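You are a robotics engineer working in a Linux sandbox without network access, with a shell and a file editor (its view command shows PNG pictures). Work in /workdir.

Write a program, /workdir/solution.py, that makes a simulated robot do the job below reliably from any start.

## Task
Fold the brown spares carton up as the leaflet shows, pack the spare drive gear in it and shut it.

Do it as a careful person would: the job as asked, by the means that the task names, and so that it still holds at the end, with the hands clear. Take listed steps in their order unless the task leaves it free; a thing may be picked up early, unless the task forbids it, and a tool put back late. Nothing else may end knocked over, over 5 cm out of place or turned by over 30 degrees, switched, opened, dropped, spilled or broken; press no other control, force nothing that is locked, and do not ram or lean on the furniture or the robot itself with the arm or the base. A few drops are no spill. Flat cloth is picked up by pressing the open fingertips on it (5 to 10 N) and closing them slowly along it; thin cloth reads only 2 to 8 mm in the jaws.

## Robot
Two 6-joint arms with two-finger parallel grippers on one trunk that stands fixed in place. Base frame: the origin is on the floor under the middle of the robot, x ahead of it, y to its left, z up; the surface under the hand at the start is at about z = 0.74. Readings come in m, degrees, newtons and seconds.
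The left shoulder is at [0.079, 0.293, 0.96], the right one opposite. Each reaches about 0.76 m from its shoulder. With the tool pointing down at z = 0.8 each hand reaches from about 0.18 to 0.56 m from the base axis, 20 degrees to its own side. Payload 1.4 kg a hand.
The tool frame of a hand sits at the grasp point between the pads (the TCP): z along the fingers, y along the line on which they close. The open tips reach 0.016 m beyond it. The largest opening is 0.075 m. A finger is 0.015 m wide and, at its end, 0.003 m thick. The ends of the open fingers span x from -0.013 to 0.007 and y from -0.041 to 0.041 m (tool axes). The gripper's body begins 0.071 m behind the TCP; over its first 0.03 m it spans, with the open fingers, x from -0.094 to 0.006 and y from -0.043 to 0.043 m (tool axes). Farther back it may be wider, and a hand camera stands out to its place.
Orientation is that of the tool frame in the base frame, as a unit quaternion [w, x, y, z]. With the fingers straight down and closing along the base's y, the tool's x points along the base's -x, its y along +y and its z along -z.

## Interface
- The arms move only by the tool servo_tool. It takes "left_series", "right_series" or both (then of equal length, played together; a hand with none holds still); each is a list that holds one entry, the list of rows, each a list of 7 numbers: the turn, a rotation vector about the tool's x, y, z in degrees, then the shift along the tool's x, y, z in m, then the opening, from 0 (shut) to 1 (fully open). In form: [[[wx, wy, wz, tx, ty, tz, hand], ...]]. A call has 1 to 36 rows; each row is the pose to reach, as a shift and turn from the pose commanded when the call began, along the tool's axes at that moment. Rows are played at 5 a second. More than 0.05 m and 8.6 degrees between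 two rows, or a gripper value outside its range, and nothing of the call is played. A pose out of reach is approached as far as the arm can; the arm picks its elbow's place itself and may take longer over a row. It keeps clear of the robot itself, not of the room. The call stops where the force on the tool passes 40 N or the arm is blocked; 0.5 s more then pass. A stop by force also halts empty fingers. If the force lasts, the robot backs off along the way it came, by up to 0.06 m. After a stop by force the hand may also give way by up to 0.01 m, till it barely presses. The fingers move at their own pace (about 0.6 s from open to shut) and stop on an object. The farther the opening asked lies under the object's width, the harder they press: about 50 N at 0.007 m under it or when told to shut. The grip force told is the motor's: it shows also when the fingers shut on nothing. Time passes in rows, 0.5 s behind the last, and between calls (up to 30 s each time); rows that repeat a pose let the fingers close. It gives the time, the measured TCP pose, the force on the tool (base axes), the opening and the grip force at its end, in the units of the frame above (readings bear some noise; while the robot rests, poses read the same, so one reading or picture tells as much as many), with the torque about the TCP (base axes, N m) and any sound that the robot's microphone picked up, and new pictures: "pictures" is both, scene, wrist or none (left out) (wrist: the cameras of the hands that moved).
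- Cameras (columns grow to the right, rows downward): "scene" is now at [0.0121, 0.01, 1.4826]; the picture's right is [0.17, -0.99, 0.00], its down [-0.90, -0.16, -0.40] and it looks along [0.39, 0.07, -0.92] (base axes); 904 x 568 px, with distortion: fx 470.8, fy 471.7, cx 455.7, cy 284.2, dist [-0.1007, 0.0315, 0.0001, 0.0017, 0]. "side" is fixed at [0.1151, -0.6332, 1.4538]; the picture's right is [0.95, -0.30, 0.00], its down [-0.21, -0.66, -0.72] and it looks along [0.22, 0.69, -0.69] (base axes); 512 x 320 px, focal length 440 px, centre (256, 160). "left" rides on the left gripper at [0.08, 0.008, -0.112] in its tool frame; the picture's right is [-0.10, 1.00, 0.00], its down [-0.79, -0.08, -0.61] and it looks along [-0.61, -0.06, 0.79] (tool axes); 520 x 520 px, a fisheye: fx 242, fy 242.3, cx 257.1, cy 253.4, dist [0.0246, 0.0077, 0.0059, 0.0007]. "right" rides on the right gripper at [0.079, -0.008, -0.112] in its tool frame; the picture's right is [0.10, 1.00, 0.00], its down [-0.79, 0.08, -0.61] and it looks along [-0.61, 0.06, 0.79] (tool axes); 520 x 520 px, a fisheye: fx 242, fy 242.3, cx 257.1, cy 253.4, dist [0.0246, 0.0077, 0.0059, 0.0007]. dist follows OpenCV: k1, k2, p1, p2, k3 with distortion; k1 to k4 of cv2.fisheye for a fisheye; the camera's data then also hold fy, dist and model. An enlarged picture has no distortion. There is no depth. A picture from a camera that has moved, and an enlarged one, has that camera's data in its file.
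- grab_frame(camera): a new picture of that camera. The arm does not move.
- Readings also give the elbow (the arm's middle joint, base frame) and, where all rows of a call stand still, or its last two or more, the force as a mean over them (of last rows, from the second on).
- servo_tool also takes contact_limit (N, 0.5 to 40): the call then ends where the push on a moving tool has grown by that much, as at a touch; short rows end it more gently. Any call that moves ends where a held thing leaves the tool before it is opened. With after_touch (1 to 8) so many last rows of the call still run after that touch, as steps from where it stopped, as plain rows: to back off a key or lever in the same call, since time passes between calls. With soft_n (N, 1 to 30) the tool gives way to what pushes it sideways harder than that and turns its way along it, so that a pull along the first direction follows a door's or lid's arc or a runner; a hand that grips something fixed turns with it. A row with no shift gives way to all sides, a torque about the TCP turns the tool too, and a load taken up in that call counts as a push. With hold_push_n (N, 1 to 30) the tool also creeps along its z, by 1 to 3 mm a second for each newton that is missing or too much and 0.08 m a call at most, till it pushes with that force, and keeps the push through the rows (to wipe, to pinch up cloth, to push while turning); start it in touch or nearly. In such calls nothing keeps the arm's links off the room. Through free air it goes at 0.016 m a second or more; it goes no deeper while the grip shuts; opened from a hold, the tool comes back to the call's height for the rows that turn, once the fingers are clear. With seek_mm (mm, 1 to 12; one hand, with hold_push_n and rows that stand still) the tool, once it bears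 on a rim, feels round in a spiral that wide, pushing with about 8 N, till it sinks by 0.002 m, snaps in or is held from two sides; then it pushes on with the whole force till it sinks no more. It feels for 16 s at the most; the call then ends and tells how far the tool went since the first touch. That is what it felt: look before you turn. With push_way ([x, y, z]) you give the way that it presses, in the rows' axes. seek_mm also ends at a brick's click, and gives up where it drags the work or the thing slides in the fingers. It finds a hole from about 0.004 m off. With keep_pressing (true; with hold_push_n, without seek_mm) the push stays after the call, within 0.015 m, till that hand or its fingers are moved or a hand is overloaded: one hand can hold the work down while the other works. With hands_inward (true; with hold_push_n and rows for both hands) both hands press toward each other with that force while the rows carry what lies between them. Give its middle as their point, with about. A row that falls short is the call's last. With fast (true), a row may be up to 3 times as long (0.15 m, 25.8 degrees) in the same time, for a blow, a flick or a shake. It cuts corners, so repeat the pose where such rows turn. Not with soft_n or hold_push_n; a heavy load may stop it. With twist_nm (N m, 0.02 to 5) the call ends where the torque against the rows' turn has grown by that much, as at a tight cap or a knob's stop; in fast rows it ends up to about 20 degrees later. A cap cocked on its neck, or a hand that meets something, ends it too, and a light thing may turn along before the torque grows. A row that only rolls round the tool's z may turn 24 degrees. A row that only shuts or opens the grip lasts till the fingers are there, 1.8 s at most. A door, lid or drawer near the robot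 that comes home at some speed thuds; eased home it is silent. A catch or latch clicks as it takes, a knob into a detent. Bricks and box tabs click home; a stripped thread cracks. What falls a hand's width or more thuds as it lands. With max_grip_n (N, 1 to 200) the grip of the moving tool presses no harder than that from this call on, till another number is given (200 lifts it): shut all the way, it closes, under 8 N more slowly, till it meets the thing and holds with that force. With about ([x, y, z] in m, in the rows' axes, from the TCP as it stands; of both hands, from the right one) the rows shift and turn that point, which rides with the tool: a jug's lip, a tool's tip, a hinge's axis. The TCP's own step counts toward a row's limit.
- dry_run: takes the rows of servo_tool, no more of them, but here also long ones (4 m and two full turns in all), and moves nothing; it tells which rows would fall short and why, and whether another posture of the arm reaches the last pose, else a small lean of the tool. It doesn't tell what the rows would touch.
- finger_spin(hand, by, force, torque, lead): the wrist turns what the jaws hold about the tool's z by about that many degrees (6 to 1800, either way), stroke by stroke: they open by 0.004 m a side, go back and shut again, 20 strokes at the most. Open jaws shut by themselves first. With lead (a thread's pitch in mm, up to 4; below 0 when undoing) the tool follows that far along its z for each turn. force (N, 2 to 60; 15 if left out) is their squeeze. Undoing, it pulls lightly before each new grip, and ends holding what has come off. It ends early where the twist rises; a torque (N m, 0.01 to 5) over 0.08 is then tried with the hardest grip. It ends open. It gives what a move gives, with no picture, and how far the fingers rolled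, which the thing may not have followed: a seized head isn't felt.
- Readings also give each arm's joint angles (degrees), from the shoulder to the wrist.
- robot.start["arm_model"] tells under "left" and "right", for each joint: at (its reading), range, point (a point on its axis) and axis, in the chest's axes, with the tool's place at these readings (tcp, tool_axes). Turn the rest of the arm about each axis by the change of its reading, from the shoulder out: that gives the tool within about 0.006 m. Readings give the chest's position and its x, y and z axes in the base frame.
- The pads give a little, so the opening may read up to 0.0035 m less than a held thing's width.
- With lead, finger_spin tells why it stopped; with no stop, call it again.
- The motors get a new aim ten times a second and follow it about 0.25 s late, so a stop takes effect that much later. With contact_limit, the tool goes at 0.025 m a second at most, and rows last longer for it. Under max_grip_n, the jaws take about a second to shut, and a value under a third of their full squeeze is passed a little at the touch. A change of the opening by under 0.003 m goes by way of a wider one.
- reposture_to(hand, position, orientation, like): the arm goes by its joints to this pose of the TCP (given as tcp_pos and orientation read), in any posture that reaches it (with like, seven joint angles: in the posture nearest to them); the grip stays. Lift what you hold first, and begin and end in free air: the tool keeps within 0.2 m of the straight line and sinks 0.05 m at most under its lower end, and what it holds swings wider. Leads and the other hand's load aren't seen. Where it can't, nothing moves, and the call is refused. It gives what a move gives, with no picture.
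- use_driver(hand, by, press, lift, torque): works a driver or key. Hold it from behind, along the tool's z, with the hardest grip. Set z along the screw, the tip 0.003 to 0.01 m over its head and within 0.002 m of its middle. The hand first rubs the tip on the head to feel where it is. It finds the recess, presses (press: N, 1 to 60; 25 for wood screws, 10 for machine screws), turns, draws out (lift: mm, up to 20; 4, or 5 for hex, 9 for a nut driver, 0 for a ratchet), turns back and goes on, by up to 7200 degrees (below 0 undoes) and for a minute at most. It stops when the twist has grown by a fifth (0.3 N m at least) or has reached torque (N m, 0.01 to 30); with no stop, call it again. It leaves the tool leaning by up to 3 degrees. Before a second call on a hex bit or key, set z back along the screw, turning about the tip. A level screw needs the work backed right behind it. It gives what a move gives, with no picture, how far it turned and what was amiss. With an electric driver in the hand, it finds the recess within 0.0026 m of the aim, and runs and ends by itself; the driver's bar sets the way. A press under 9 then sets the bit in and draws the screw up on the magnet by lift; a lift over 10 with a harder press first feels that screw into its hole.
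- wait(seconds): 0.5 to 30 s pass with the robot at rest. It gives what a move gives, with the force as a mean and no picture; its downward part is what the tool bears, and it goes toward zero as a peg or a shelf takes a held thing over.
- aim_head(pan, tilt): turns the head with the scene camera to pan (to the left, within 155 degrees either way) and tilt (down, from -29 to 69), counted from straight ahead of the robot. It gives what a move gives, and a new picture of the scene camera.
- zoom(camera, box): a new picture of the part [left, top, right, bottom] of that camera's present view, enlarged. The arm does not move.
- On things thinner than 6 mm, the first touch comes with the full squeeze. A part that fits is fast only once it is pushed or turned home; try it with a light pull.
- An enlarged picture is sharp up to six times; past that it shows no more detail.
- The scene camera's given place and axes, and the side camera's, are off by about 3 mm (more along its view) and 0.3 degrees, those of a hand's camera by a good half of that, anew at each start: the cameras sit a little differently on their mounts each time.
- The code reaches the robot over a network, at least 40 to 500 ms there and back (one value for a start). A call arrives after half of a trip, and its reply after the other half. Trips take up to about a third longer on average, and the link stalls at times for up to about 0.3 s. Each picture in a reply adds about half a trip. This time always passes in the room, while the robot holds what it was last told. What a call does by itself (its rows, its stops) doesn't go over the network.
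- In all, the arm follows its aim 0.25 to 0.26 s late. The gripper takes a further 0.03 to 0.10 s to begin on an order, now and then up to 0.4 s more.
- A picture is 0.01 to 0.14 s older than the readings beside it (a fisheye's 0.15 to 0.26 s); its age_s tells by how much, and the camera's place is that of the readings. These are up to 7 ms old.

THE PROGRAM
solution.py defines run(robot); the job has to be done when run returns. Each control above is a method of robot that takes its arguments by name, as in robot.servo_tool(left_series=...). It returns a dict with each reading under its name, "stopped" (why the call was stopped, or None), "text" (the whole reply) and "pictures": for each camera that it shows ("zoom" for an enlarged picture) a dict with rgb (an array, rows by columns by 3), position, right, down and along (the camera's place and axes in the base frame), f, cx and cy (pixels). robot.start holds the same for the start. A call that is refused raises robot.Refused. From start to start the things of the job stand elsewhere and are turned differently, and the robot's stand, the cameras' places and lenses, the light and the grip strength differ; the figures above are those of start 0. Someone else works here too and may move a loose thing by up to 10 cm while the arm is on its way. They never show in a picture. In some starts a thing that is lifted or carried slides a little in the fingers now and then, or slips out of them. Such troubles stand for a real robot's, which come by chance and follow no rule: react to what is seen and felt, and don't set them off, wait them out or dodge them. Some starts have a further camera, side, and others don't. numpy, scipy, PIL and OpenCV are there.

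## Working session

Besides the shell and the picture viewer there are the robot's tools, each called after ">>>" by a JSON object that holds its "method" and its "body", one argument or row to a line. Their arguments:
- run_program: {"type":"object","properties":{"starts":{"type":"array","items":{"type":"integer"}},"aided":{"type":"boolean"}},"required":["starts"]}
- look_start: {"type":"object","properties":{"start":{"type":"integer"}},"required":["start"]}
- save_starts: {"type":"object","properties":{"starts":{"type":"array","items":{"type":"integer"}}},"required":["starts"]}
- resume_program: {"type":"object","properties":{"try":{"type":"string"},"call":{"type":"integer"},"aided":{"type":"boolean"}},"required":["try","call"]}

Start 0 reads:
clock: 0.0
left_tcp_pos: [0.3472, 0.1863, 0.9519]
left_orientation: [-0.002, 0.002, 1.0, 0.003]
left_force: [-0.5, 0.4, -0.3]
left_ft_torque: [0.02, -0.02, -0.02]
left_width: 0.075
left_grasp_force: 0.1
left_joint angles: [19.1, 17.7, 0.0, 90.4, 72.2, 90.2, 18.9]
left_elbow: [0.155, 0.267, 1.2109]
right_tcp_pos: [0.2626, -0.0764, 0.9855]
right_orientation: [0.0, -0.001, 1.0, 0.001]
right_force: [-0.9, -0.2, 0.2]
right_ft_torque: [-0.01, 0.0, -0.02]
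right_width: 0.075
right_grasp_force: 0.0
right_joint angles: [42.2, 13.2, 0.0, 88.5, 78.2, 90.0, 42.1]
right_elbow: [0.1199, -0.2459, 1.2169]
chest position: [-0.0, 0.0, 0.9599]
chest axes: [[1.0, 0.0, 0.0], [0.0, 1.0, 0.0], [0.0, 0.0, 1.0]]
head pan, tilt: [9.8, 66.4]
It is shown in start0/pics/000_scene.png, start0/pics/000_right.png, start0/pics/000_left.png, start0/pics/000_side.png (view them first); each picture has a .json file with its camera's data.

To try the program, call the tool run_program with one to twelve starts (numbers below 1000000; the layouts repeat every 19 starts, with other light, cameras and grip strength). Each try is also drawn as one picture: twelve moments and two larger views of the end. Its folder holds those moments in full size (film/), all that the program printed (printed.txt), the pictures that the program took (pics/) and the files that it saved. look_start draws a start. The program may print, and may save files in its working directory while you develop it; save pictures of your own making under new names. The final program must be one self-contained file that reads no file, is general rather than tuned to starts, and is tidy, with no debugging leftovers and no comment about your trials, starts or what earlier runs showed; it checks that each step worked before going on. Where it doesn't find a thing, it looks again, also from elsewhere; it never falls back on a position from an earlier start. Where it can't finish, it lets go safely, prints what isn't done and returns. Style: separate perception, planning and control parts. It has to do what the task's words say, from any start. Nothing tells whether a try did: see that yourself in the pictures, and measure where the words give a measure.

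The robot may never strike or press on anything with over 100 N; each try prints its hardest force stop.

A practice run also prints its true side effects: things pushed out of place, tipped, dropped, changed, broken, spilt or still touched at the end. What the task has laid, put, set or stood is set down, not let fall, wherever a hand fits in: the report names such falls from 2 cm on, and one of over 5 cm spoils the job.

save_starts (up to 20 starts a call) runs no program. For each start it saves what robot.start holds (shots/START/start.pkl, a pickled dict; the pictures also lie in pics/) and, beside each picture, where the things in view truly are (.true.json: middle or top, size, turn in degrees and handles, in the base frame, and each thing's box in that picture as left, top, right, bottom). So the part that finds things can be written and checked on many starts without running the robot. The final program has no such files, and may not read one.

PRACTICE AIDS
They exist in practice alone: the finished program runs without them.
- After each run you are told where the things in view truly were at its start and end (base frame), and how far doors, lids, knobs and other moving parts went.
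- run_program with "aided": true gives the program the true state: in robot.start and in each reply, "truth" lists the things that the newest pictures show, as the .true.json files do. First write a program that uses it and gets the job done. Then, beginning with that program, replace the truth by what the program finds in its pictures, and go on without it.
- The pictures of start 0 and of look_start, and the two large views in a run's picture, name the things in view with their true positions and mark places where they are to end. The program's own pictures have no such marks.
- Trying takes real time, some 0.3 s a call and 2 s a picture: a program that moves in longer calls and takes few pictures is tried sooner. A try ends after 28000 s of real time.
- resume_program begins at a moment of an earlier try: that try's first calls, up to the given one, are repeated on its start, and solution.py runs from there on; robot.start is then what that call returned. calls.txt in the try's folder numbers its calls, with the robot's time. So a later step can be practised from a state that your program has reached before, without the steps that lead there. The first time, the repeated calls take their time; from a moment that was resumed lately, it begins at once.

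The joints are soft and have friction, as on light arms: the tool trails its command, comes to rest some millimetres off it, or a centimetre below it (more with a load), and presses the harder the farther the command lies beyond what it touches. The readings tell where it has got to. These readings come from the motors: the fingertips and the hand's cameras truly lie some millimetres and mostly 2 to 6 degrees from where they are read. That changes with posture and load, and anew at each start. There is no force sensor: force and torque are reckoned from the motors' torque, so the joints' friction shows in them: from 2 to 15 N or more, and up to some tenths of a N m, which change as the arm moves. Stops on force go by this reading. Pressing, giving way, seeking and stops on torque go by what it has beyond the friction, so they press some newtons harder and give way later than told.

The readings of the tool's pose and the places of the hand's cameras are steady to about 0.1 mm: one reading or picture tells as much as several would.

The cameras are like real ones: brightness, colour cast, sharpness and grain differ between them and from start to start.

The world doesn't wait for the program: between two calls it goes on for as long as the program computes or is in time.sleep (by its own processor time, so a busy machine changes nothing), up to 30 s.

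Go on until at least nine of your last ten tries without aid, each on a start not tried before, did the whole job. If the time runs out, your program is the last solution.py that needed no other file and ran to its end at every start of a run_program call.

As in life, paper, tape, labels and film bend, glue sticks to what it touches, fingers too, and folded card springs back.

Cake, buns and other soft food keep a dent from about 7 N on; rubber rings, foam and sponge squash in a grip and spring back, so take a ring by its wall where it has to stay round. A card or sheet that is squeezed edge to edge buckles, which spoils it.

```bash
cd /workdir; ls -laR . | head -50; for f in start0/pics/*.json; do echo $f; cat $f; echo; done; nproc; free -g; python3 -c "import cv2, numpy, scipy; print(cv2.__version__, numpy.__version__, scipy.__version__)"
```

```text
.:
total 16
drwxr-xr-x  4 agent agent 4096 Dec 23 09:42 .
drwxr-xr-x 22 root  root  4096 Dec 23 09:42 ..
drwxr-xr-x  2 agent agent 4096 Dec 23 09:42 pics
drwxr-xr-x  3 agent agent 4096 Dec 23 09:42 start0

./pics:
total 8
drwxr-xr-x 2 agent agent 4096 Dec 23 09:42 .
drwxr-xr-x 4 agent agent 4096 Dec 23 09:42 ..

./start0:
total 12
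drwxr-xr-x 3 agent agent 4096 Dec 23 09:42 .
drwxr-xr-x 4 agent agent 4096 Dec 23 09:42 ..
drwxr-xr-x 2 agent agent 4096 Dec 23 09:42 pics

./start0/pics:
total 1708
drwxr-xr-x 2 agent agent   4096 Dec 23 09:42 .
drwxr-xr-x 3 agent agent   4096 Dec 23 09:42 ..
-rw-r--r-- 1 agent agent    273 Jan  1  1970 000_left.json
-rw-r--r-- 1 agent agent 336986 Jan  1  1970 000_left.png
-rw-r--r-- 1 agent agent    274 Jan  1  1970 000_right.json
-rw-r--r-- 1 agent agent 330616 Jan  1  1970 000_right.png
-rw-r--r-- 1 agent agent    273 Jan  1  1970 000_scene.json
-rw-r--r-- 1 agent agent 774286 Jan  1  1970 000_scene.png
-rw-r--r-- 1 agent agent    199 Jan  1  1970 000_side.json
-rw-r--r-- 1 agent agent 271464 Jan  1  1970 000_side.png
start0/pics/000_left.json
{"position": [0.2684, 0.194, 1.0645], "right": [0.1011, 0.9949, 0.0043], "down": [0.7893, -0.0829, 0.6083], "along": [0.6056, -0.0581, -0.7937], "f": 242.0, "cx": 257.1, "cy": 253.4, "fy": 242.3, "dist": [0.0246, 0.0077, 0.0059, 0.0007], "model": "fisheye", "age_s": 0.182}
start0/pics/000_right.json
{"position": [0.1827, -0.0843, 1.0978], "right": [-0.0989, 0.9951, 0.0003], "down": [0.7858, 0.0779, 0.6136], "along": [0.6105, 0.0609, -0.7897], "f": 242.0, "cx": 257.1, "cy": 253.4, "fy": 242.3, "dist": [0.0246, 0.0077, 0.0059, 0.0007], "model": "fisheye", "age_s": 0.223}
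start0/pics/000_scene.json
{"position": [0.0121, 0.01, 1.4826], "right": [0.1699, -0.9855, 0.0], "down": [-0.9032, -0.1557, -0.4001], "along": [0.3942, 0.068, -0.9165], "f": 470.8, "cx": 455.7, "cy": 284.2, "fy": 471.7, "dist": [-0.1007, 0.0315, 0.0001, 0.0017, 0], "model": "radial", "age_s": 0.025}
start0/pics/000_side.json
{"position": [0.1151, -0.6332, 1.4538], "right": [0.9533, -0.3021, 0.0], "down": [-0.2092, -0.6601, -0.7214], "along": [0.2179, 0.6877, -0.6925], "f": 439.6, "cx": 256.0, "cy": 160.0, "age_s": 0.114}
2
               total        used        free      shared  buff/cache   available
Mem:               3           0           3           0           0           3
Swap:              0           0           0
4.12.0 2.3.5 1.16.1
```

View /workdir/start0/pics/000_scene.png

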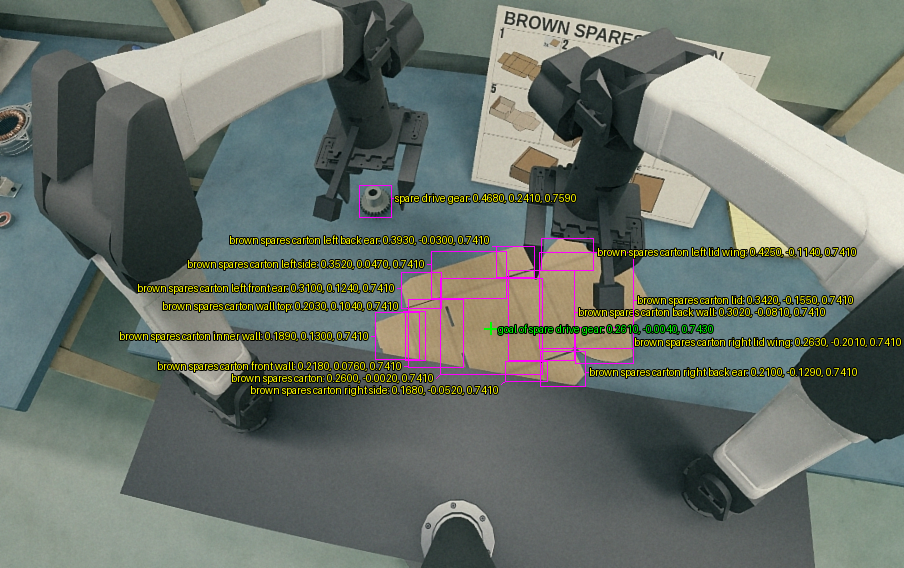

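View /workdir/start0/pics/000_right.png

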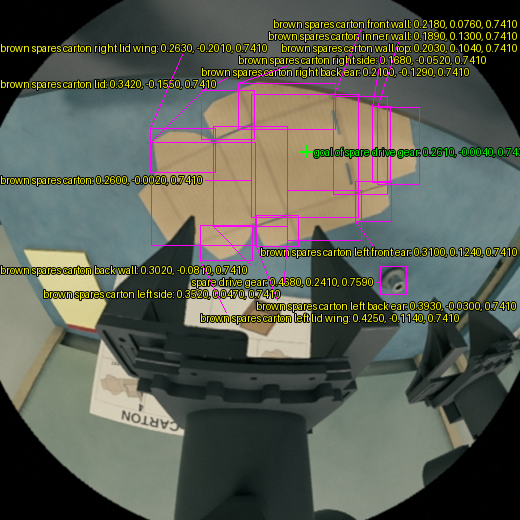

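View /workdir/start0/pics/000_left.png

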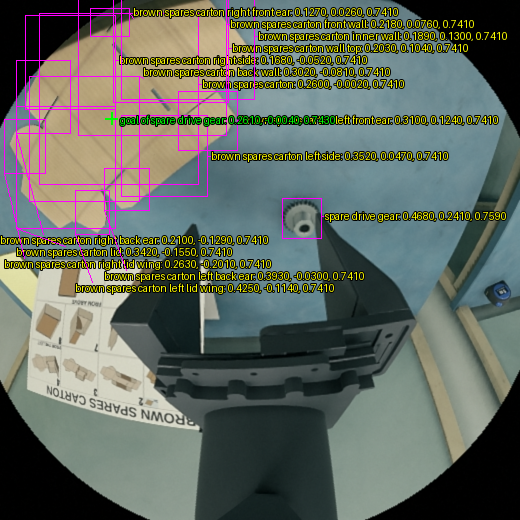

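View /workdir/start0/pics/000_side.png

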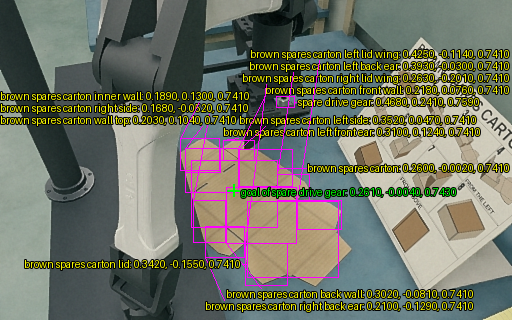

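>>> {"method": "save_starts", "body": {
  "starts": [0,1,2,3,4,5,6,7,8,9,10,11,12,13,14,15,16,17,18]
}}

```text
shots/0: start.pkl, pics/000_scene.true.json, pics/000_right.true.json, pics/000_left.true.json, pics/000_side.true.json
shots/1: start.pkl, pics/000_scene.true.json, pics/000_right.true.json, pics/000_left.true.json, pics/000_side.true.json
shots/2: start.pkl, pics/000_scene.true.json, pics/000_right.true.json, pics/000_left.true.json, pics/000_side.true.json
shots/3: start.pkl, pics/000_scene.true.json, pics/000_right.true.json, pics/000_left.true.json, pics/000_side.true.json
shots/4: start.pkl, pics/000_scene.true.json, pics/000_right.true.json, pics/000_left.true.json, pics/000_side.true.json
shots/5: start.pkl, pics/000_scene.true.json, pics/000_right.true.json, pics/000_left.true.json, pics/000_side.true.json
shots/6: start.pkl, pics/000_scene.true.json, pics/000_right.true.json, pics/000_left.true.json, pics/000_side.true.json
shots/7: start.pkl, pics/000_scene.true.json, pics/000_right.true.json, pics/000_left.true.json, pics/000_side.true.json
shots/8: start.pkl, pics/000_scene.true.json, pics/000_right.true.json, pics/000_left.true.json, pics/000_side.true.json
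shots/9: start.pkl, pics/000_scene.true.json, pics/000_right.true.json, pics/000_left.true.json, pics/000_side.true.json
shots/10: start.pkl, pics/000_scene.true.json, pics/000_right.true.json, pics/000_left.true.json, pics/000_side.true.json
shots/11: start.pkl, pics/000_scene.true.json, pics/000_right.true.json, pics/000_left.true.json, pics/000_side.true.json
shots/12: start.pkl, pics/000_scene.true.json, pics/000_right.true.json, pics/000_left.true.json, pics/000_side.true.json
shots/13: start.pkl, pics/000_scene.true.json, pics/000_right.true.json, pics/000_left.true.json, pics/000_side.true.json
shots/14: start.pkl, pics/000_scene.true.json, pics/000_right.true.json, pics/000_left.true.json, pics/000_side.true.json
shots/15: start.pkl, pics/000_scene.true.json, pics/000_right.true.json, pics/000_left.true.json, pics/000_side.true.json
shots/16: start.pkl, pics/000_scene.true.json, pics/000_right.true.json, pics/000_left.true.json, pics/000_side.true.json
shots/17: start.pkl, pics/000_scene.true.json, pics/000_right.true.json, pics/000_left.true.json, pics/000_side.true.json
shots/18: start.pkl, pics/000_scene.true.json, pics/000_right.true.json, pics/000_left.true.json, pics/000_side.true.json
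```

```bash
cd /workdir; ls shots/0 shots/0/pics; cat shots/0/pics/*scene*.true.json
```

```text
shots/0:
pics
start.pkl

shots/0/pics:
000_left.json
000_left.png
000_left.true.json
000_right.json
000_right.png
000_right.true.json
000_scene.json
000_scene.png
000_scene.true.json
000_side.json
000_side.png
000_side.true.json
{"time_s": 0.0, "things": [{"name": "brown spares carton", "centre": [0.26, -0.002, 0.741], "size": [0.153, 0.123, 0.003], "yaw": -152.0, "tilt": 0, "foot_top_z": [0.74, 0.743], "box": [440, 278, 542, 374]}, {"name": "spare drive gear", "centre": [0.468, 0.241, 0.759], "size": [0.059, 0.059, 0.038], "yaw": 99.0, "tilt": 0, "foot_top_z": [0.74, 0.778], "box": [359, 185, 391, 217]}, {"name": "brown spares carton inside", "top": [0.261, -0.004, 0.743], "size": [0.126, 0.086], "yaw": -152.0}, {"name": "brown spares carton left front ear", "centre": [0.31, 0.124, 0.741], "handles": [[0.29, 0.139, 0.741]], "moves": "turns", "axis": [0.88, 0.47, 0.0], "pivot": [0.325, 0.099, 0.741], "now": -0.0, "shut_open": [90.0, 0.0], "box": [401, 272, 441, 308]}, {"name": "brown spares carton back wall", "centre": [0.302, -0.081, 0.741], "moves": "turns", "axis": [-0.88, -0.47, 0.0], "pivot": [0.289, -0.057, 0.741], "now": -0.0, "shut_open": [90.0, 0.0], "box": [508, 270, 574, 360]}, {"name": "brown spares carton left side", "centre": [0.352, 0.047, 0.741], "moves": "turns", "axis": [0.47, -0.88, 0.0], "pivot": [0.328, 0.034, 0.741], "now": -0.0, "shut_open": [90.0, 0.0], "box": [431, 251, 506, 298]}, {"name": "brown spares carton right back ear", "centre": [0.21, -0.129, 0.741], "handles": [[0.224, -0.147, 0.741]], "moves": "turns", "axis": [-0.88, -0.47, 0.0], "pivot": [0.195, -0.103, 0.741], "now": 0.0, "shut_open": [90.0, 0.0], "box": [540, 351, 585, 386]}, {"name":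 "brown spares carton right side", "centre": [0.168, -0.052, 0.741], "moves": "turns", "axis": [-0.47, 0.88, 0.0], "pivot": [0.193, -0.038, 0.741], "now": -0.0, "shut_open": [90.0, 0.0], "box": [505, 361, 547, 381]}, {"name": "brown spares carton lid", "centre": [0.342, -0.155, 0.741], "moves": "turns", "axis": [-0.88, -0.47, 0.0], "pivot": [0.315, -0.105, 0.741], "now": -0.0, "shut_open": [90.0, 0.0], "box": [539, 252, 633, 348]}, {"name": "brown spares carton wall top", "centre": [0.203, 0.104, 0.741], "moves": "turns", "axis": [0.88, 0.47, 0.0], "pivot": [0.205, 0.1, 0.741], "now": -0.0, "shut_open": [90.0, 0.0], "box": [405, 311, 425, 360]}, {"name": "brown spares carton inner wall", "centre": [0.189, 0.13, 0.741], "handles": [[0.18, 0.147, 0.741]], "moves": "turns", "axis": [0.88, 0.47, 0.0], "pivot": [0.202, 0.106, 0.741], "now": -0.0, "shut_open": [90.0, 0.0], "box": [375, 312, 419, 359]}, {"name": "brown spares carton front wall", "centre": [0.218, 0.076, 0.741], "moves": "turns", "axis": [0.88, 0.47, 0.0], "pivot": [0.231, 0.052, 0.741], "now": -0.0, "shut_open": [90.0, 0.0], "box": [408, 299, 463, 367]}, {"name": "brown spares carton right lid wing", "centre": [0.263, -0.201, 0.741], "handles": [[0.252, -0.222, 0.741]], "moves": "turns", "axis": [-0.47, 0.88, 0.0], "pivot": [0.279, -0.189, 0.741], "now": 0.0, "shut_open": [90.0, 0.0], "box": [575, 327, 633, 363]}, {"name": "brown spares carton left back ear", "centre": [0.393, -0.03, 0.741], "handles": [[0.394, -0.055, 0.741]], "moves": "turns", "axis": [-0.88, -0.47, 0.0], "pivot": [0.38, -0.004, 0.741], "now": 0.0, "shut_open": [90.0, 0.0], "box": [496, 246, 534, 277]}, {"name": "brown spares carton left lid wing", "centre": [0.425, -0.114, 0.741], "handles": [[0.448, -0.117, 0.741]], "moves": "turns", "axis":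 [0.47, -0.88, 0.0], "pivot": [0.406, -0.121, 0.741], "now": 0.0, "shut_open": [90.0, 0.0], "box": [541, 238, 593, 270]}, {"name": "brown spares carton right front ear", "centre": [0.127, 0.026, 0.741], "handles": [[0.12, 0.048, 0.741]], "moves": "turns", "axis": [0.88, 0.47, 0.0], "pivot": [0.14, -0.001, 0.741], "now": -0.0, "shut_open": [90.0, 0.0]}]}
```

```bash
cd /workdir; cat > ov.py <<'E'
import pickle, json, numpy as np, cv2
ims=[]
for s in range(19):
    st=pickle.load(open(f'shots/{s}/start.pkl','rb'))
    if s==0:
        for k,v in st.items():
            if k not in('pictures',): print(k, str(v)[:1500])
    T={}
    for c in ['scene','left','right','side']:
        try:
            for t in json.load(open(f'shots/{s}/pics/000_{c}.true.json'))['things']: T[t['name']]=t
        except Exception as e: pass
    c=T['brown spares carton']; g=T.get('spare drive gear')
    print(s, c['centre'],c['size'],c['yaw'], g and (g['centre'],g['size']), [n for n in T if 'carton' not in n and 'gear' not in n], list(st['pictures']), st['left_tcp_pos'], st['right_tcp_pos'])
    im=st['pictures']['scene']['rgb'][:,:,::-1].copy()
    cv2.putText(im,str(s),(10,50),0,2,(0,0,255),3)
    ims.append(cv2.resize(im,(452,284),interpolation=cv2.INTER_AREA))
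ims.append(ims[0]*0)
cv2.imwrite('pics/ov.png',np.vstack([np.hstack(ims[i*4:i*4+4]) for i in range(5)]))
E
python3 ov.py
```

```text
stopped None
text clock: 0.0
left_tcp_pos: [0.3472, 0.1863, 0.9519]
left_orientation: [-0.002, 0.002, 1.0, 0.003]
left_force: [-0.5, 0.4, -0.3]
left_ft_torque: [0.02, -0.02, -0.02]
left_width: 0.075
left_grasp_force: 0.1
left_joint angles: [19.1, 17.7, 0.0, 90.4, 72.2, 90.2, 18.9]
left_elbow: [0.155, 0.267, 1.2109]
right_tcp_pos: [0.2626, -0.0764, 0.9855]
right_orientation: [0.0, -0.001, 1.0, 0.001]
right_force: [-0.9, -0.2, 0.2]
right_ft_torque: [-0.01, 0.0, -0.02]
right_width: 0.075
right_grasp_force: 0.0
right_joint angles: [42.2, 13.2, 0.0, 88.5, 78.2, 90.0, 42.1]
right_elbow: [0.1199, -0.2459, 1.2169]
chest position: [-0.0, 0.0, 0.9599]
chest axes: [[1.0, 0.0, 0.0], [0.0, 1.0, 0.0], [0.0, 0.0, 1.0]]
head pan, tilt: [9.8, 66.4]
clock 0.0
left_tcp_pos [0.3472, 0.1863, 0.9519]
left_orientation [-0.002, 0.002, 1.0, 0.003]
left_force [-0.5, 0.4, -0.3]
left_ft_torque [0.02, -0.02, -0.02]
left_width 0.075
left_grasp_force 0.1
left_joint angles [19.1, 17.7, 0.0, 90.4, 72.2, 90.2, 18.9]
left_elbow [0.155, 0.267, 1.2109]
right_tcp_pos [0.2626, -0.0764, 0.9855]
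right_orientation [0.0, -0.001, 1.0, 0.001]
right_force [-0.9, -0.2, 0.2]
right_ft_torque [-0.01, 0.0, -0.02]
right_width 0.075
right_grasp_force 0.0
right_joint angles [42.2, 13.2, 0.0, 88.5, 78.2, 90.0, 42.1]
right_elbow [0.1199, -0.2459, 1.2169]
chest position [-0.0, 0.0, 0.9599]
chest axes [[1.0, 0.0, 0.0], [0.0, 1.0, 0.0], [0.0, 0.0, 1.0]]
head pan, tilt [9.8, 66.4]
arm_model {'left': {'at': [19.06, 17.75, 0.0, 90.41, 72.24, 90.21, 18.86], 'range': [[-148.0, 173.0], [-88.0, 118.0], [0.0, 0.0], [2.0, 175.0], [-88.0, 88.0], [2.0, 178.0], [-118.0, 118.0]], 'point': [[0.06, 0.3, -0.0409], [0.0789, 0.2934, 0.0], [0.0789, 0.2934, 0.0], [0.1549, 0.2672, 0.2514], [0.3927, 0.185, 0.2321], [0.4295, 0.1723, 0.1578], [0.392, 0.1854, 0.1228]], 'axis': [[0.0, 0.0, -1.0], [0.3266, 0.9452, 0.0], [0.0, 0.0, 0.0], [0.3266, 0.9452, 0.0], [0.3266, 0.9452, 0.0], [0.9451, -0.3266, -0.0069], [0.0054, -0.0057, 1.0]], 'slides': [False, False, False, False, False, False, False], 'tcp': [0.3473, 0.1863, -0.008], 'tool_axes': [[-1.0, 0.0035, 0.0054], [0.0035, 1.0, 0.0057], [-0.0054, 0.0057, -1.0]]}, 'right': {'at': [42.16, 13.21, 0.0, 88.54, 78.15, 89.97, 42.06], 'range': [[-148.0, 173.0], [-88.0, 118.0], [0.0, 0.0], [2.0, 175.0], [-88.0, 88.0], [2.0, 178.0], [-118.0, 118.0]], 'point': [[0.06, -0.3, -0.0409], [0.0748, -0.2866, 0.0], [0.0748, -0.2866, 0.0], [0.1195, -0.2461, 0.257], [0.3064, -0.0769, 0.2659], [0.3358, -0.0503, 0.1919], [0.3065, -0.0767, 0.1566]], 'axis': [[0.0, 0.0, 1.0], [-0.6712, 0.7413, 0.0], [0.0, 0.0, 0.0], [-0.6712, 0.7413, 0.0], [-0.6712, 0.7413, 0.0], [-0.7413, -0.6712, -0.0017], [0.0008, 0.0016, -1.0]], 'slides': [False, False, False, False, False, False, False], 'tcp': [0.2626, -0.0766, 0.0255], 'tool_axes': [[-1.0, -0.0018, -0.0008], [-0.0018, 1.0, 0.0016], [0.0008,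 0.0016, -1.0]]}}
0 [0.26, -0.002, 0.741] [0.153, 0.123, 0.003] -152.0 ([0.468, 0.241, 0.759], [0.059, 0.059, 0.038]) [] ['scene', 'right', 'left', 'side'] [0.3472, 0.1863, 0.9519] [0.2626, -0.0764, 0.9855]
1 [0.362, -0.127, 0.741] [0.153, 0.123, 0.003] 160.0 ([0.391, 0.116, 0.759], [0.059, 0.059, 0.038]) [] ['scene', 'right', 'left', 'side'] [0.3622, 0.472, 0.9509] [0.3408, -0.1997, 0.9517]
2 [0.419, -0.18, 0.741] [0.153, 0.123, 0.003] 171.0 ([0.409, 0.095, 0.759], [0.059, 0.059, 0.038]) [] ['scene', 'right', 'left', 'side'] [0.2904, 0.4171, 0.9885] [0.3779, -0.249, 0.9517]
3 [0.375, -0.249, 0.741] [0.153, 0.123, 0.003] 142.0 ([0.483, -0.01, 0.759], [0.059, 0.059, 0.038]) [] ['scene', 'right', 'left', 'side'] [0.3119, 0.3625, 0.9506] [0.2989, -0.3347, 0.9868]
4 [0.289, -0.092, 0.741] [0.153, 0.123, 0.003] 165.0 ([0.236, 0.158, 0.759], [0.059, 0.059, 0.038]) [] ['scene', 'right', 'left', 'side'] [0.2552, 0.0947, 1.0159] [0.3009, -0.1461, 0.9897]
5 [0.3, -0.204, 0.741] [0.153, 0.123, 0.003] -176.0 ([0.413, 0.106, 0.759], [0.059, 0.059, 0.038]) [] ['scene', 'right', 'left', 'side'] [0.2737, 0.0029, 0.9517] [0.2807, -0.2779, 1.008]
6 [0.318, -0.17, 0.741] [0.153, 0.123, 0.003] -164.0 ([0.334, 0.087, 0.759], [0.059, 0.059, 0.038]) [] ['scene', 'right', 'left', 'side'] [0.3261, 0.0771, 0.9528] [0.3116, -0.242, 0.9888]
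7 [0.403, -0.136, 0.741] [0.153, 0.123, 0.003] -160.0 ([0.515, 0.094, 0.759], [0.059, 0.059, 0.038]) [] ['scene', 'right', 'left', 'side'] [0.2864, 0.4222, 0.9751] [0.3343, -0.21, 0.9888]
8 [0.36, -0.005, 0.741] [0.153, 0.123, 0.003] -156.0 ([0.487, 0.202, 0.759], [0.059, 0.059, 0.038]) [] ['scene', 'right', 'left', 'side'] [0.2407, 0.4844, 0.9915] [0.3269, -0.0739, 0.9517]
9 [0.338, -0.097, 0.741] [0.153, 0.123, 0.003] -171.0 ([0.392, 0.14, 0.759], [0.059, 0.059, 0.038]) [] ['scene', 'right', 'left', 'side'] [0.3507, 0.4944, 0.9511] [0.3394, -0.2018, 0.9516]
10 [0.405, -0.114, 0.741] [0.153, 0.123, 0.003] -167.0 ([0.387, 0.143, 0.759], [0.059, 0.059, 0.038]) [] ['scene', 'right', 'left', 'side'] [0.3177, 0.103, 0.9516] [0.3515, -0.1794, 0.952]
11 [0.333, -0.169, 0.741] [0.153, 0.123, 0.003] -174.0 ([0.332, 0.069, 0.759], [0.059, 0.059, 0.038]) [] ['scene', 'right', 'left', 'side'] [0.3854, 0.4287, 0.9487] [0.2902, -0.2676, 0.9518]
12 [0.431, -0.055, 0.741] [0.153, 0.123, 0.003] 166.0 ([0.366, 0.231, 0.759], [0.059, 0.059, 0.038]) [] ['scene', 'right', 'left', 'side'] [0.3605, 0.1617, 0.9517] [0.2736, -0.4406, 0.9847]
13 [0.319, -0.048, 0.741] [0.153, 0.123, 0.003] -177.0 ([0.301, 0.349, 0.759], [0.059, 0.059, 0.038]) [] ['scene', 'right', 'left', 'side'] [0.2904, 0.1672, 0.9893] [0.2688, -0.0529, 0.9515]
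14 [0.383, -0.09, 0.741] [0.153, 0.123, 0.003] -141.0 ([0.518, 0.102, 0.759], [0.059, 0.059, 0.038]) [] ['scene', 'right', 'left', 'side'] [0.3405, 0.5078, 0.9533] [0.3497, -0.1808, 0.9532]
15 [0.251, -0.08, 0.741] [0.153, 0.123, 0.003] 161.0 ([0.507, 0.183, 0.759], [0.059, 0.059, 0.038]) [] ['scene', 'right', 'left', 'side'] [0.2557, 0.4632, 1.0035] [0.3072, -0.1297, 0.952]
16 [0.395, -0.248, 0.741] [0.153, 0.123, 0.003] 28.0 ([0.25, 0.044, 0.759], [0.059, 0.059, 0.038]) [] ['scene', 'right', 'left', 'side'] [0.2725, 0.0022, 0.9739] [0.3077, -0.3622, 0.9774]
17 [0.334, -0.105, 0.741] [0.153, 0.123, 0.003] -175.0 ([0.37, 0.158, 0.759], [0.059, 0.059, 0.038]) [] ['scene', 'right', 'left', 'side'] [0.3113, 0.1218, 0.953] [0.337, -0.2059, 0.9527]
18 [0.304, -0.043, 0.741] [0.153, 0.123, 0.003] 147.0 ([0.536, 0.06, 0.759], [0.059, 0.059, 0.038]) [] ['scene', 'right', 'left', 'side'] [0.3171, 0.1073, 0.9516] [0.2915, -0.1628, 1.0063]
```

View /workdir/pics/ov.png

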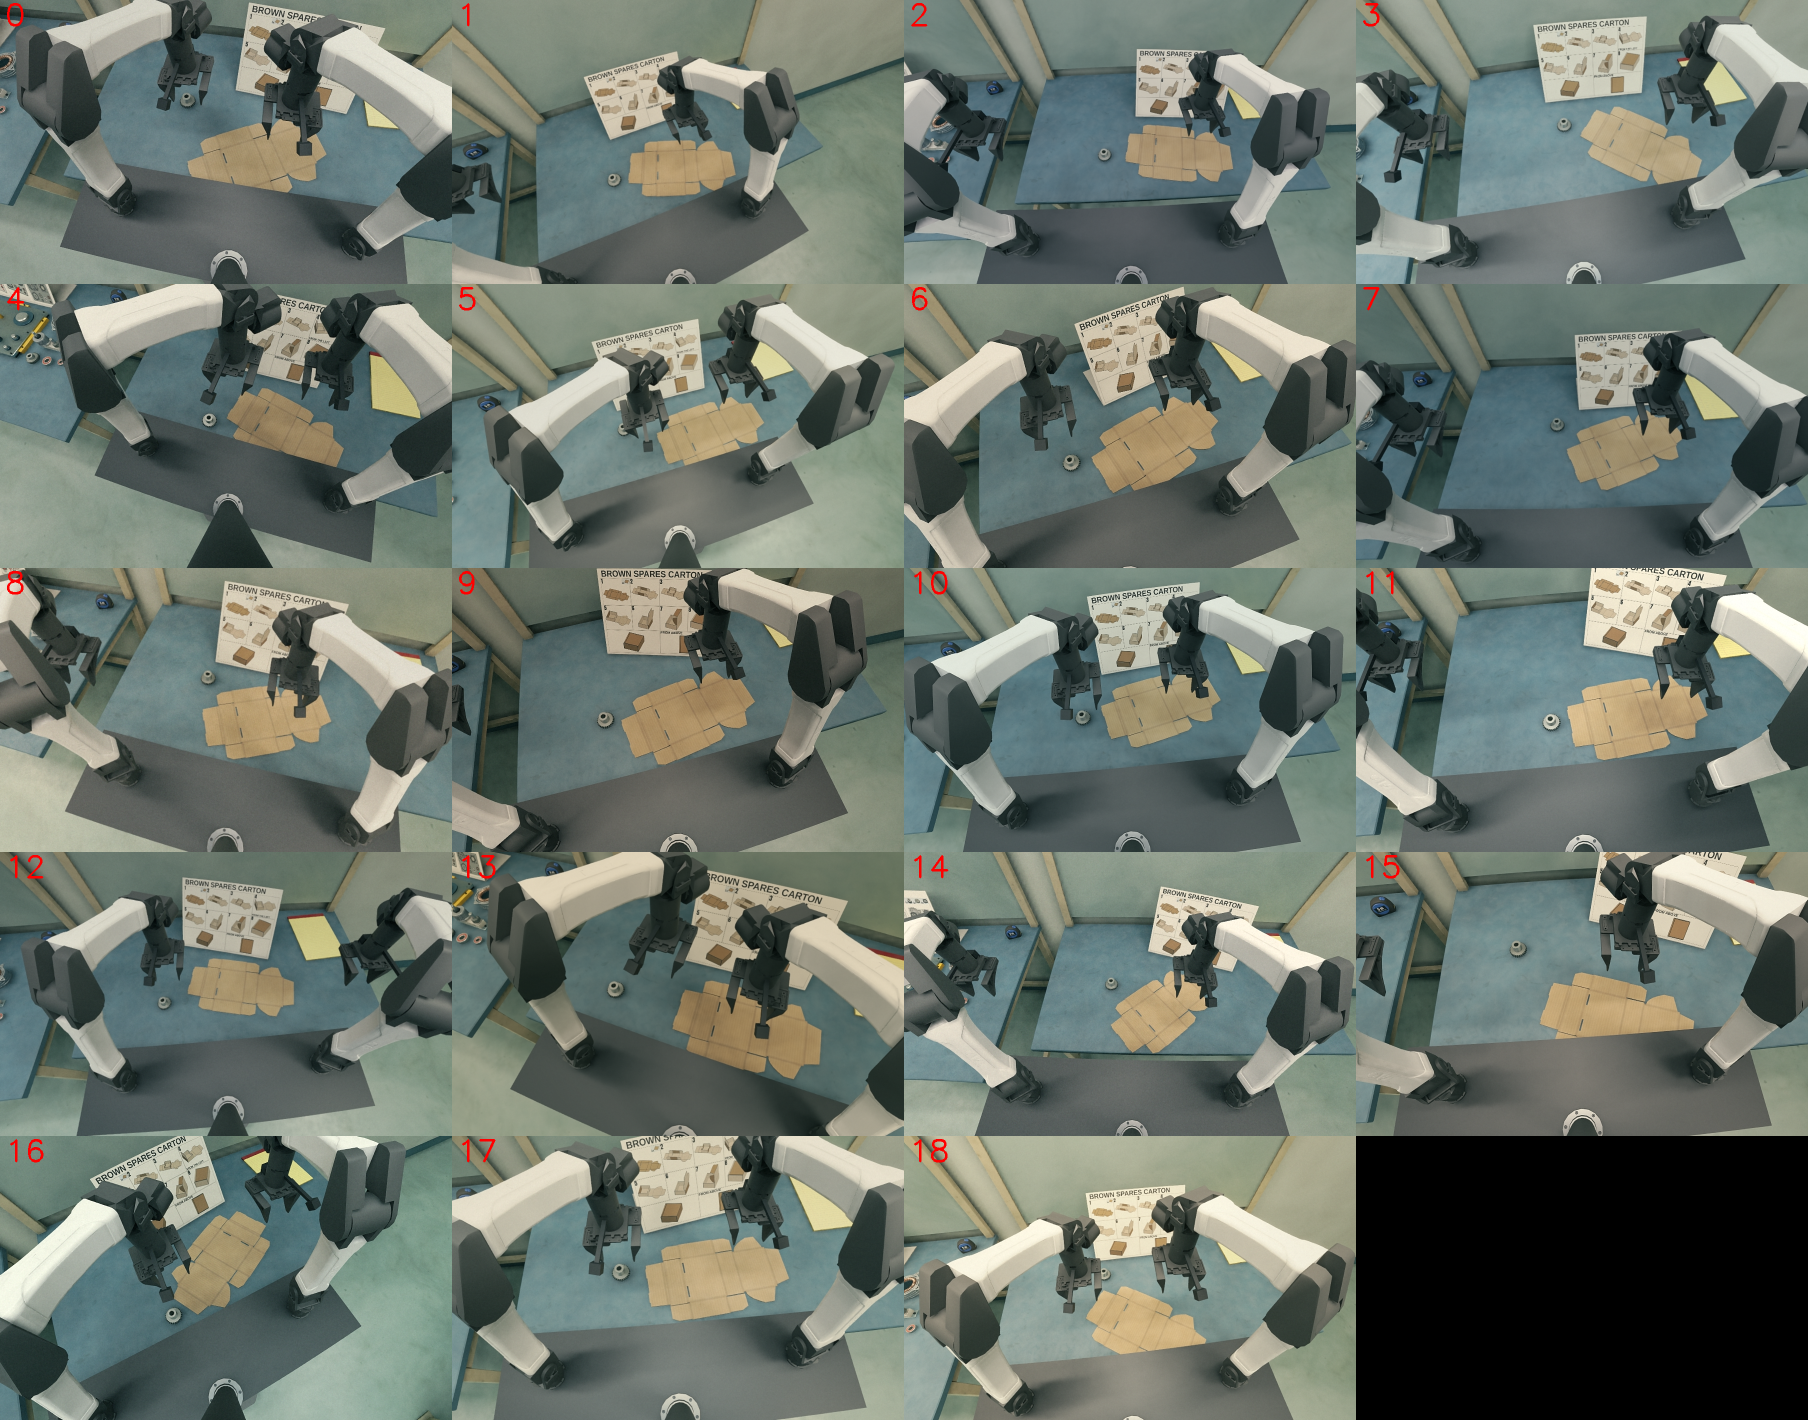

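```bash
cd /workdir; cat > solution.py <<'E'
import numpy as np
def run(robot):
    r=robot.zoom(camera='scene',box=[345,25,595,215])
    print(r['text'])
    robot.zoom(camera='scene',box=[355,60,475,140])
    robot.zoom(camera='scene',box=[465,50,585,130])
    robot.zoom(camera='scene',box=[360,105,480,205])
    robot.zoom(camera='scene',box=[465,100,585,200])
    r=robot.zoom(camera='scene',box=[440,200,700,380])
    print({k:(v if k!='rgb' else v.shape) for k,v in r['pictures']['zoom'].items()})
    r=robot.zoom(camera='scene',box=[390,225,440,275])
    print([m for m in dir(robot) if not m.startswith('_')])
E
```

```text
(no output)
```

>>> {"method": "run_program", "body": {
  "starts": [3],
  "aided": true
}}

```text
start 3: the program ran to its end; ended at 1 s after 7 calls; force stops 0; side effects: none; picture: runs/002_start3/film.png
truly, at the start (base frame, m): brown spares carton middle [0.375, -0.249, 0.741], turned 142.0 degrees; spare drive gear middle [0.483, -0.01, 0.759], turned 154.0 degrees; brown spares carton inside top [0.374, -0.25, 0.743], turned 142.0 degrees; brown spares carton back wall middle [0.321, -0.319, 0.741], turned to -0.0 degrees (shut 90.0, open 0.0); brown spares carton lid middle [0.269, -0.386, 0.741], turned to -0.0 degrees (shut 90.0, open 0.0); brown spares carton right back ear middle [0.24, -0.254, 0.741], turned to 0.0 degrees (shut 90.0, open 0.0); brown spares carton right lid wing middle [0.195, -0.332, 0.741], turned to 0.0 degrees (shut 90.0, open 0.0); brown spares carton left back ear middle [0.404, -0.381, 0.741], turned to 0.0 degrees (shut 90.0, open 0.0); brown spares carton left lid wing middle [0.341, -0.444, 0.741], turned to 0.0 degrees (shut 90.0, open 0.0); brown spares carton lid flap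 middle [0.221, -0.448, 0.741], turned to -0.0 degrees (shut 90.0, open 0.0); brown spares carton right side middle [0.293, -0.185, 0.741], turned to -0.0 degrees (shut 90.0, open 0.0); brown spares carton left side middle [0.458, -0.312, 0.741], turned to -0.0 degrees (shut 90.0, open 0.0); brown spares carton front wall middle [0.43, -0.178, 0.741], turned to -0.0 degrees (shut 90.0, open 0.0); brown spares carton right front ear middle [0.347, -0.116, 0.741], turned to -0.0 degrees (shut 90.0, open 0.0); brown spares carton left front ear middle [0.511, -0.243, 0.741], turned to -0.0 degrees (shut 90.0, open 0.0); brown spares carton wall top middle [0.449, -0.153, 0.741], turned to -0.0 degrees (shut 90.0, open 0.0)
truly, at the end (base frame, m): brown spares carton middle [0.375, -0.249, 0.741], turned 142.0 degrees; spare drive gear middle [0.483, -0.01, 0.759], turned 154.0 degrees; brown spares carton inside top [0.374, -0.25, 0.743], turned 142.0 degrees; brown spares carton back wall middle [0.321, -0.319, 0.741], turned to -0.0 degrees (shut 90.0, open 0.0); brown spares carton lid middle [0.269, -0.386, 0.741], turned to -0.0 degrees (shut 90.0, open 0.0); brown spares carton right back ear middle [0.24, -0.254, 0.741], turned to 0.0 degrees (shut 90.0, open 0.0); brown spares carton right lid wing middle [0.195, -0.332, 0.741], turned to 0.0 degrees (shut 90.0, open 0.0); brown spares carton left back ear middle [0.404, -0.381, 0.741], turned to 0.0 degrees (shut 90.0, open 0.0); brown spares carton left lid wing middle [0.341, -0.444, 0.741], turned to 0.0 degrees (shut 90.0, open 0.0); brown spares carton lid flap middle [0.221, -0.448, 0.741], turned to -0.0 degrees (shut 90.0, open 0.0); brown spares carton right side middle [0.293, -0.185, 0.741], turned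 to -0.0 degrees (shut 90.0, open 0.0); brown spares carton left side middle [0.458, -0.312, 0.741], turned to -0.0 degrees (shut 90.0, open 0.0); brown spares carton front wall middle [0.43, -0.178, 0.741], turned to -0.0 degrees (shut 90.0, open 0.0); brown spares carton right front ear middle [0.347, -0.116, 0.741], turned to -0.0 degrees (shut 90.0, open 0.0); brown spares carton left front ear middle [0.511, -0.243, 0.741], turned to -0.0 degrees (shut 90.0, open 0.0); brown spares carton wall top middle [0.449, -0.153, 0.741], turned to -0.0 degrees (shut 90.0, open 0.0)
truly, parts that move: brown spares carton back wall turns from 90 (shut) to 0 (open) degrees: -0 at the start, -0 to -0 on the way, -0 at the end; brown spares carton lid turns from 90 (shut) to 0 (open) degrees: -0 at the start, -0 to -0 on the way, -0 at the end; brown spares carton right back ear turns from 90 (shut) to 0 (open) degrees: 0 at the start, 0 to 0 on the way, 0 at the end; brown spares carton right lid wing turns from 90 (shut) to 0 (open) degrees: 0 at the start, 0 to 0 on the way, 0 at the end; brown spares carton left back ear turns from 90 (shut) to 0 (open) degrees: 0 at the start, 0 to 0 on the way, 0 at the end; brown spares carton left lid wing turns from 90 (shut) to 0 (open) degrees: 0 at the start, 0 to 0 on the way, 0 at the end; brown spares carton lid flap turns from 90 (shut) to 0 (open) degrees: -0 at the start, -0 to -0 on the way, -0 at the end; brown spares carton right side turns from 90 (shut) to 0 (open) degrees: -0 at the start, -0 to -0 on the way, -0 at the end
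2.85 times; it has an f, cx and cy of its own
{'position': array([ 0.0165, -0.0106,  1.4864]), 'right': array([-0.1674, -0.9859,  0.    ]), 'down': array([-0.8765,  0.1488, -0.4579]), 'along': array([ 0.4514, -0.0767, -0.889 ]), 'f': 1348.8, 'cx': 88.5, 'cy': 266.7, 'age_s': 0.044, 'rgb': (571, 904, 3)}
['Refused', 'start']
```

```bash
cd /workdir; ls runs/002_start3 runs/002_start3/pics; cat runs/002_start3/calls.txt; cat runs/002_start3/printed.txt | head -40
```

```text
runs/002_start3:
calls.txt
film
film.png
pics
printed.txt
solution.py

runs/002_start3/pics:
000_left.json
000_left.png
000_right.json
000_right.png
000_scene.json
000_scene.png
000_side.json
000_side.png
001_zoom.json
001_zoom.png
002_zoom.json
002_zoom.png
003_zoom.json
003_zoom.png
004_zoom.json
004_zoom.png
005_zoom.json
005_zoom.png
006_zoom.json
006_zoom.png
007_zoom.json
007_zoom.png
1 0.1 s zoom
2 0.2 s zoom
3 0.3 s zoom
4 0.4 s zoom
5 0.6 s zoom
6 0.7 s zoom
7 0.8 s zoom
2.85 times; it has an f, cx and cy of its own
{'position': array([ 0.0165, -0.0106,  1.4864]), 'right': array([-0.1674, -0.9859,  0.    ]), 'down': array([-0.8765,  0.1488, -0.4579]), 'along': array([ 0.4514, -0.0767, -0.889 ]), 'f': 1348.8, 'cx': 88.5, 'cy': 266.7, 'age_s': 0.044, 'rgb': (571, 904, 3)}
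['Refused', 'start']
```

```bash
cd /workdir; python3 -c "
import cv2,numpy as np
a=[cv2.imread(f'runs/002_start3/pics/00{i}_zoom.png') for i in (2,3,4,5)]
print([x.shape for x in a])
a=[cv2.resize(x,(800,int(800*x.shape[0]/x.shape[1]))) for x in a]
cv2.imwrite('pics/leaf.png',np.vstack([np.hstack(a[:2]),np.hstack(a[2:])]))"
```

```text
[(571, 904, 3), (571, 904, 3), (571, 904, 3), (571, 904, 3)]
```

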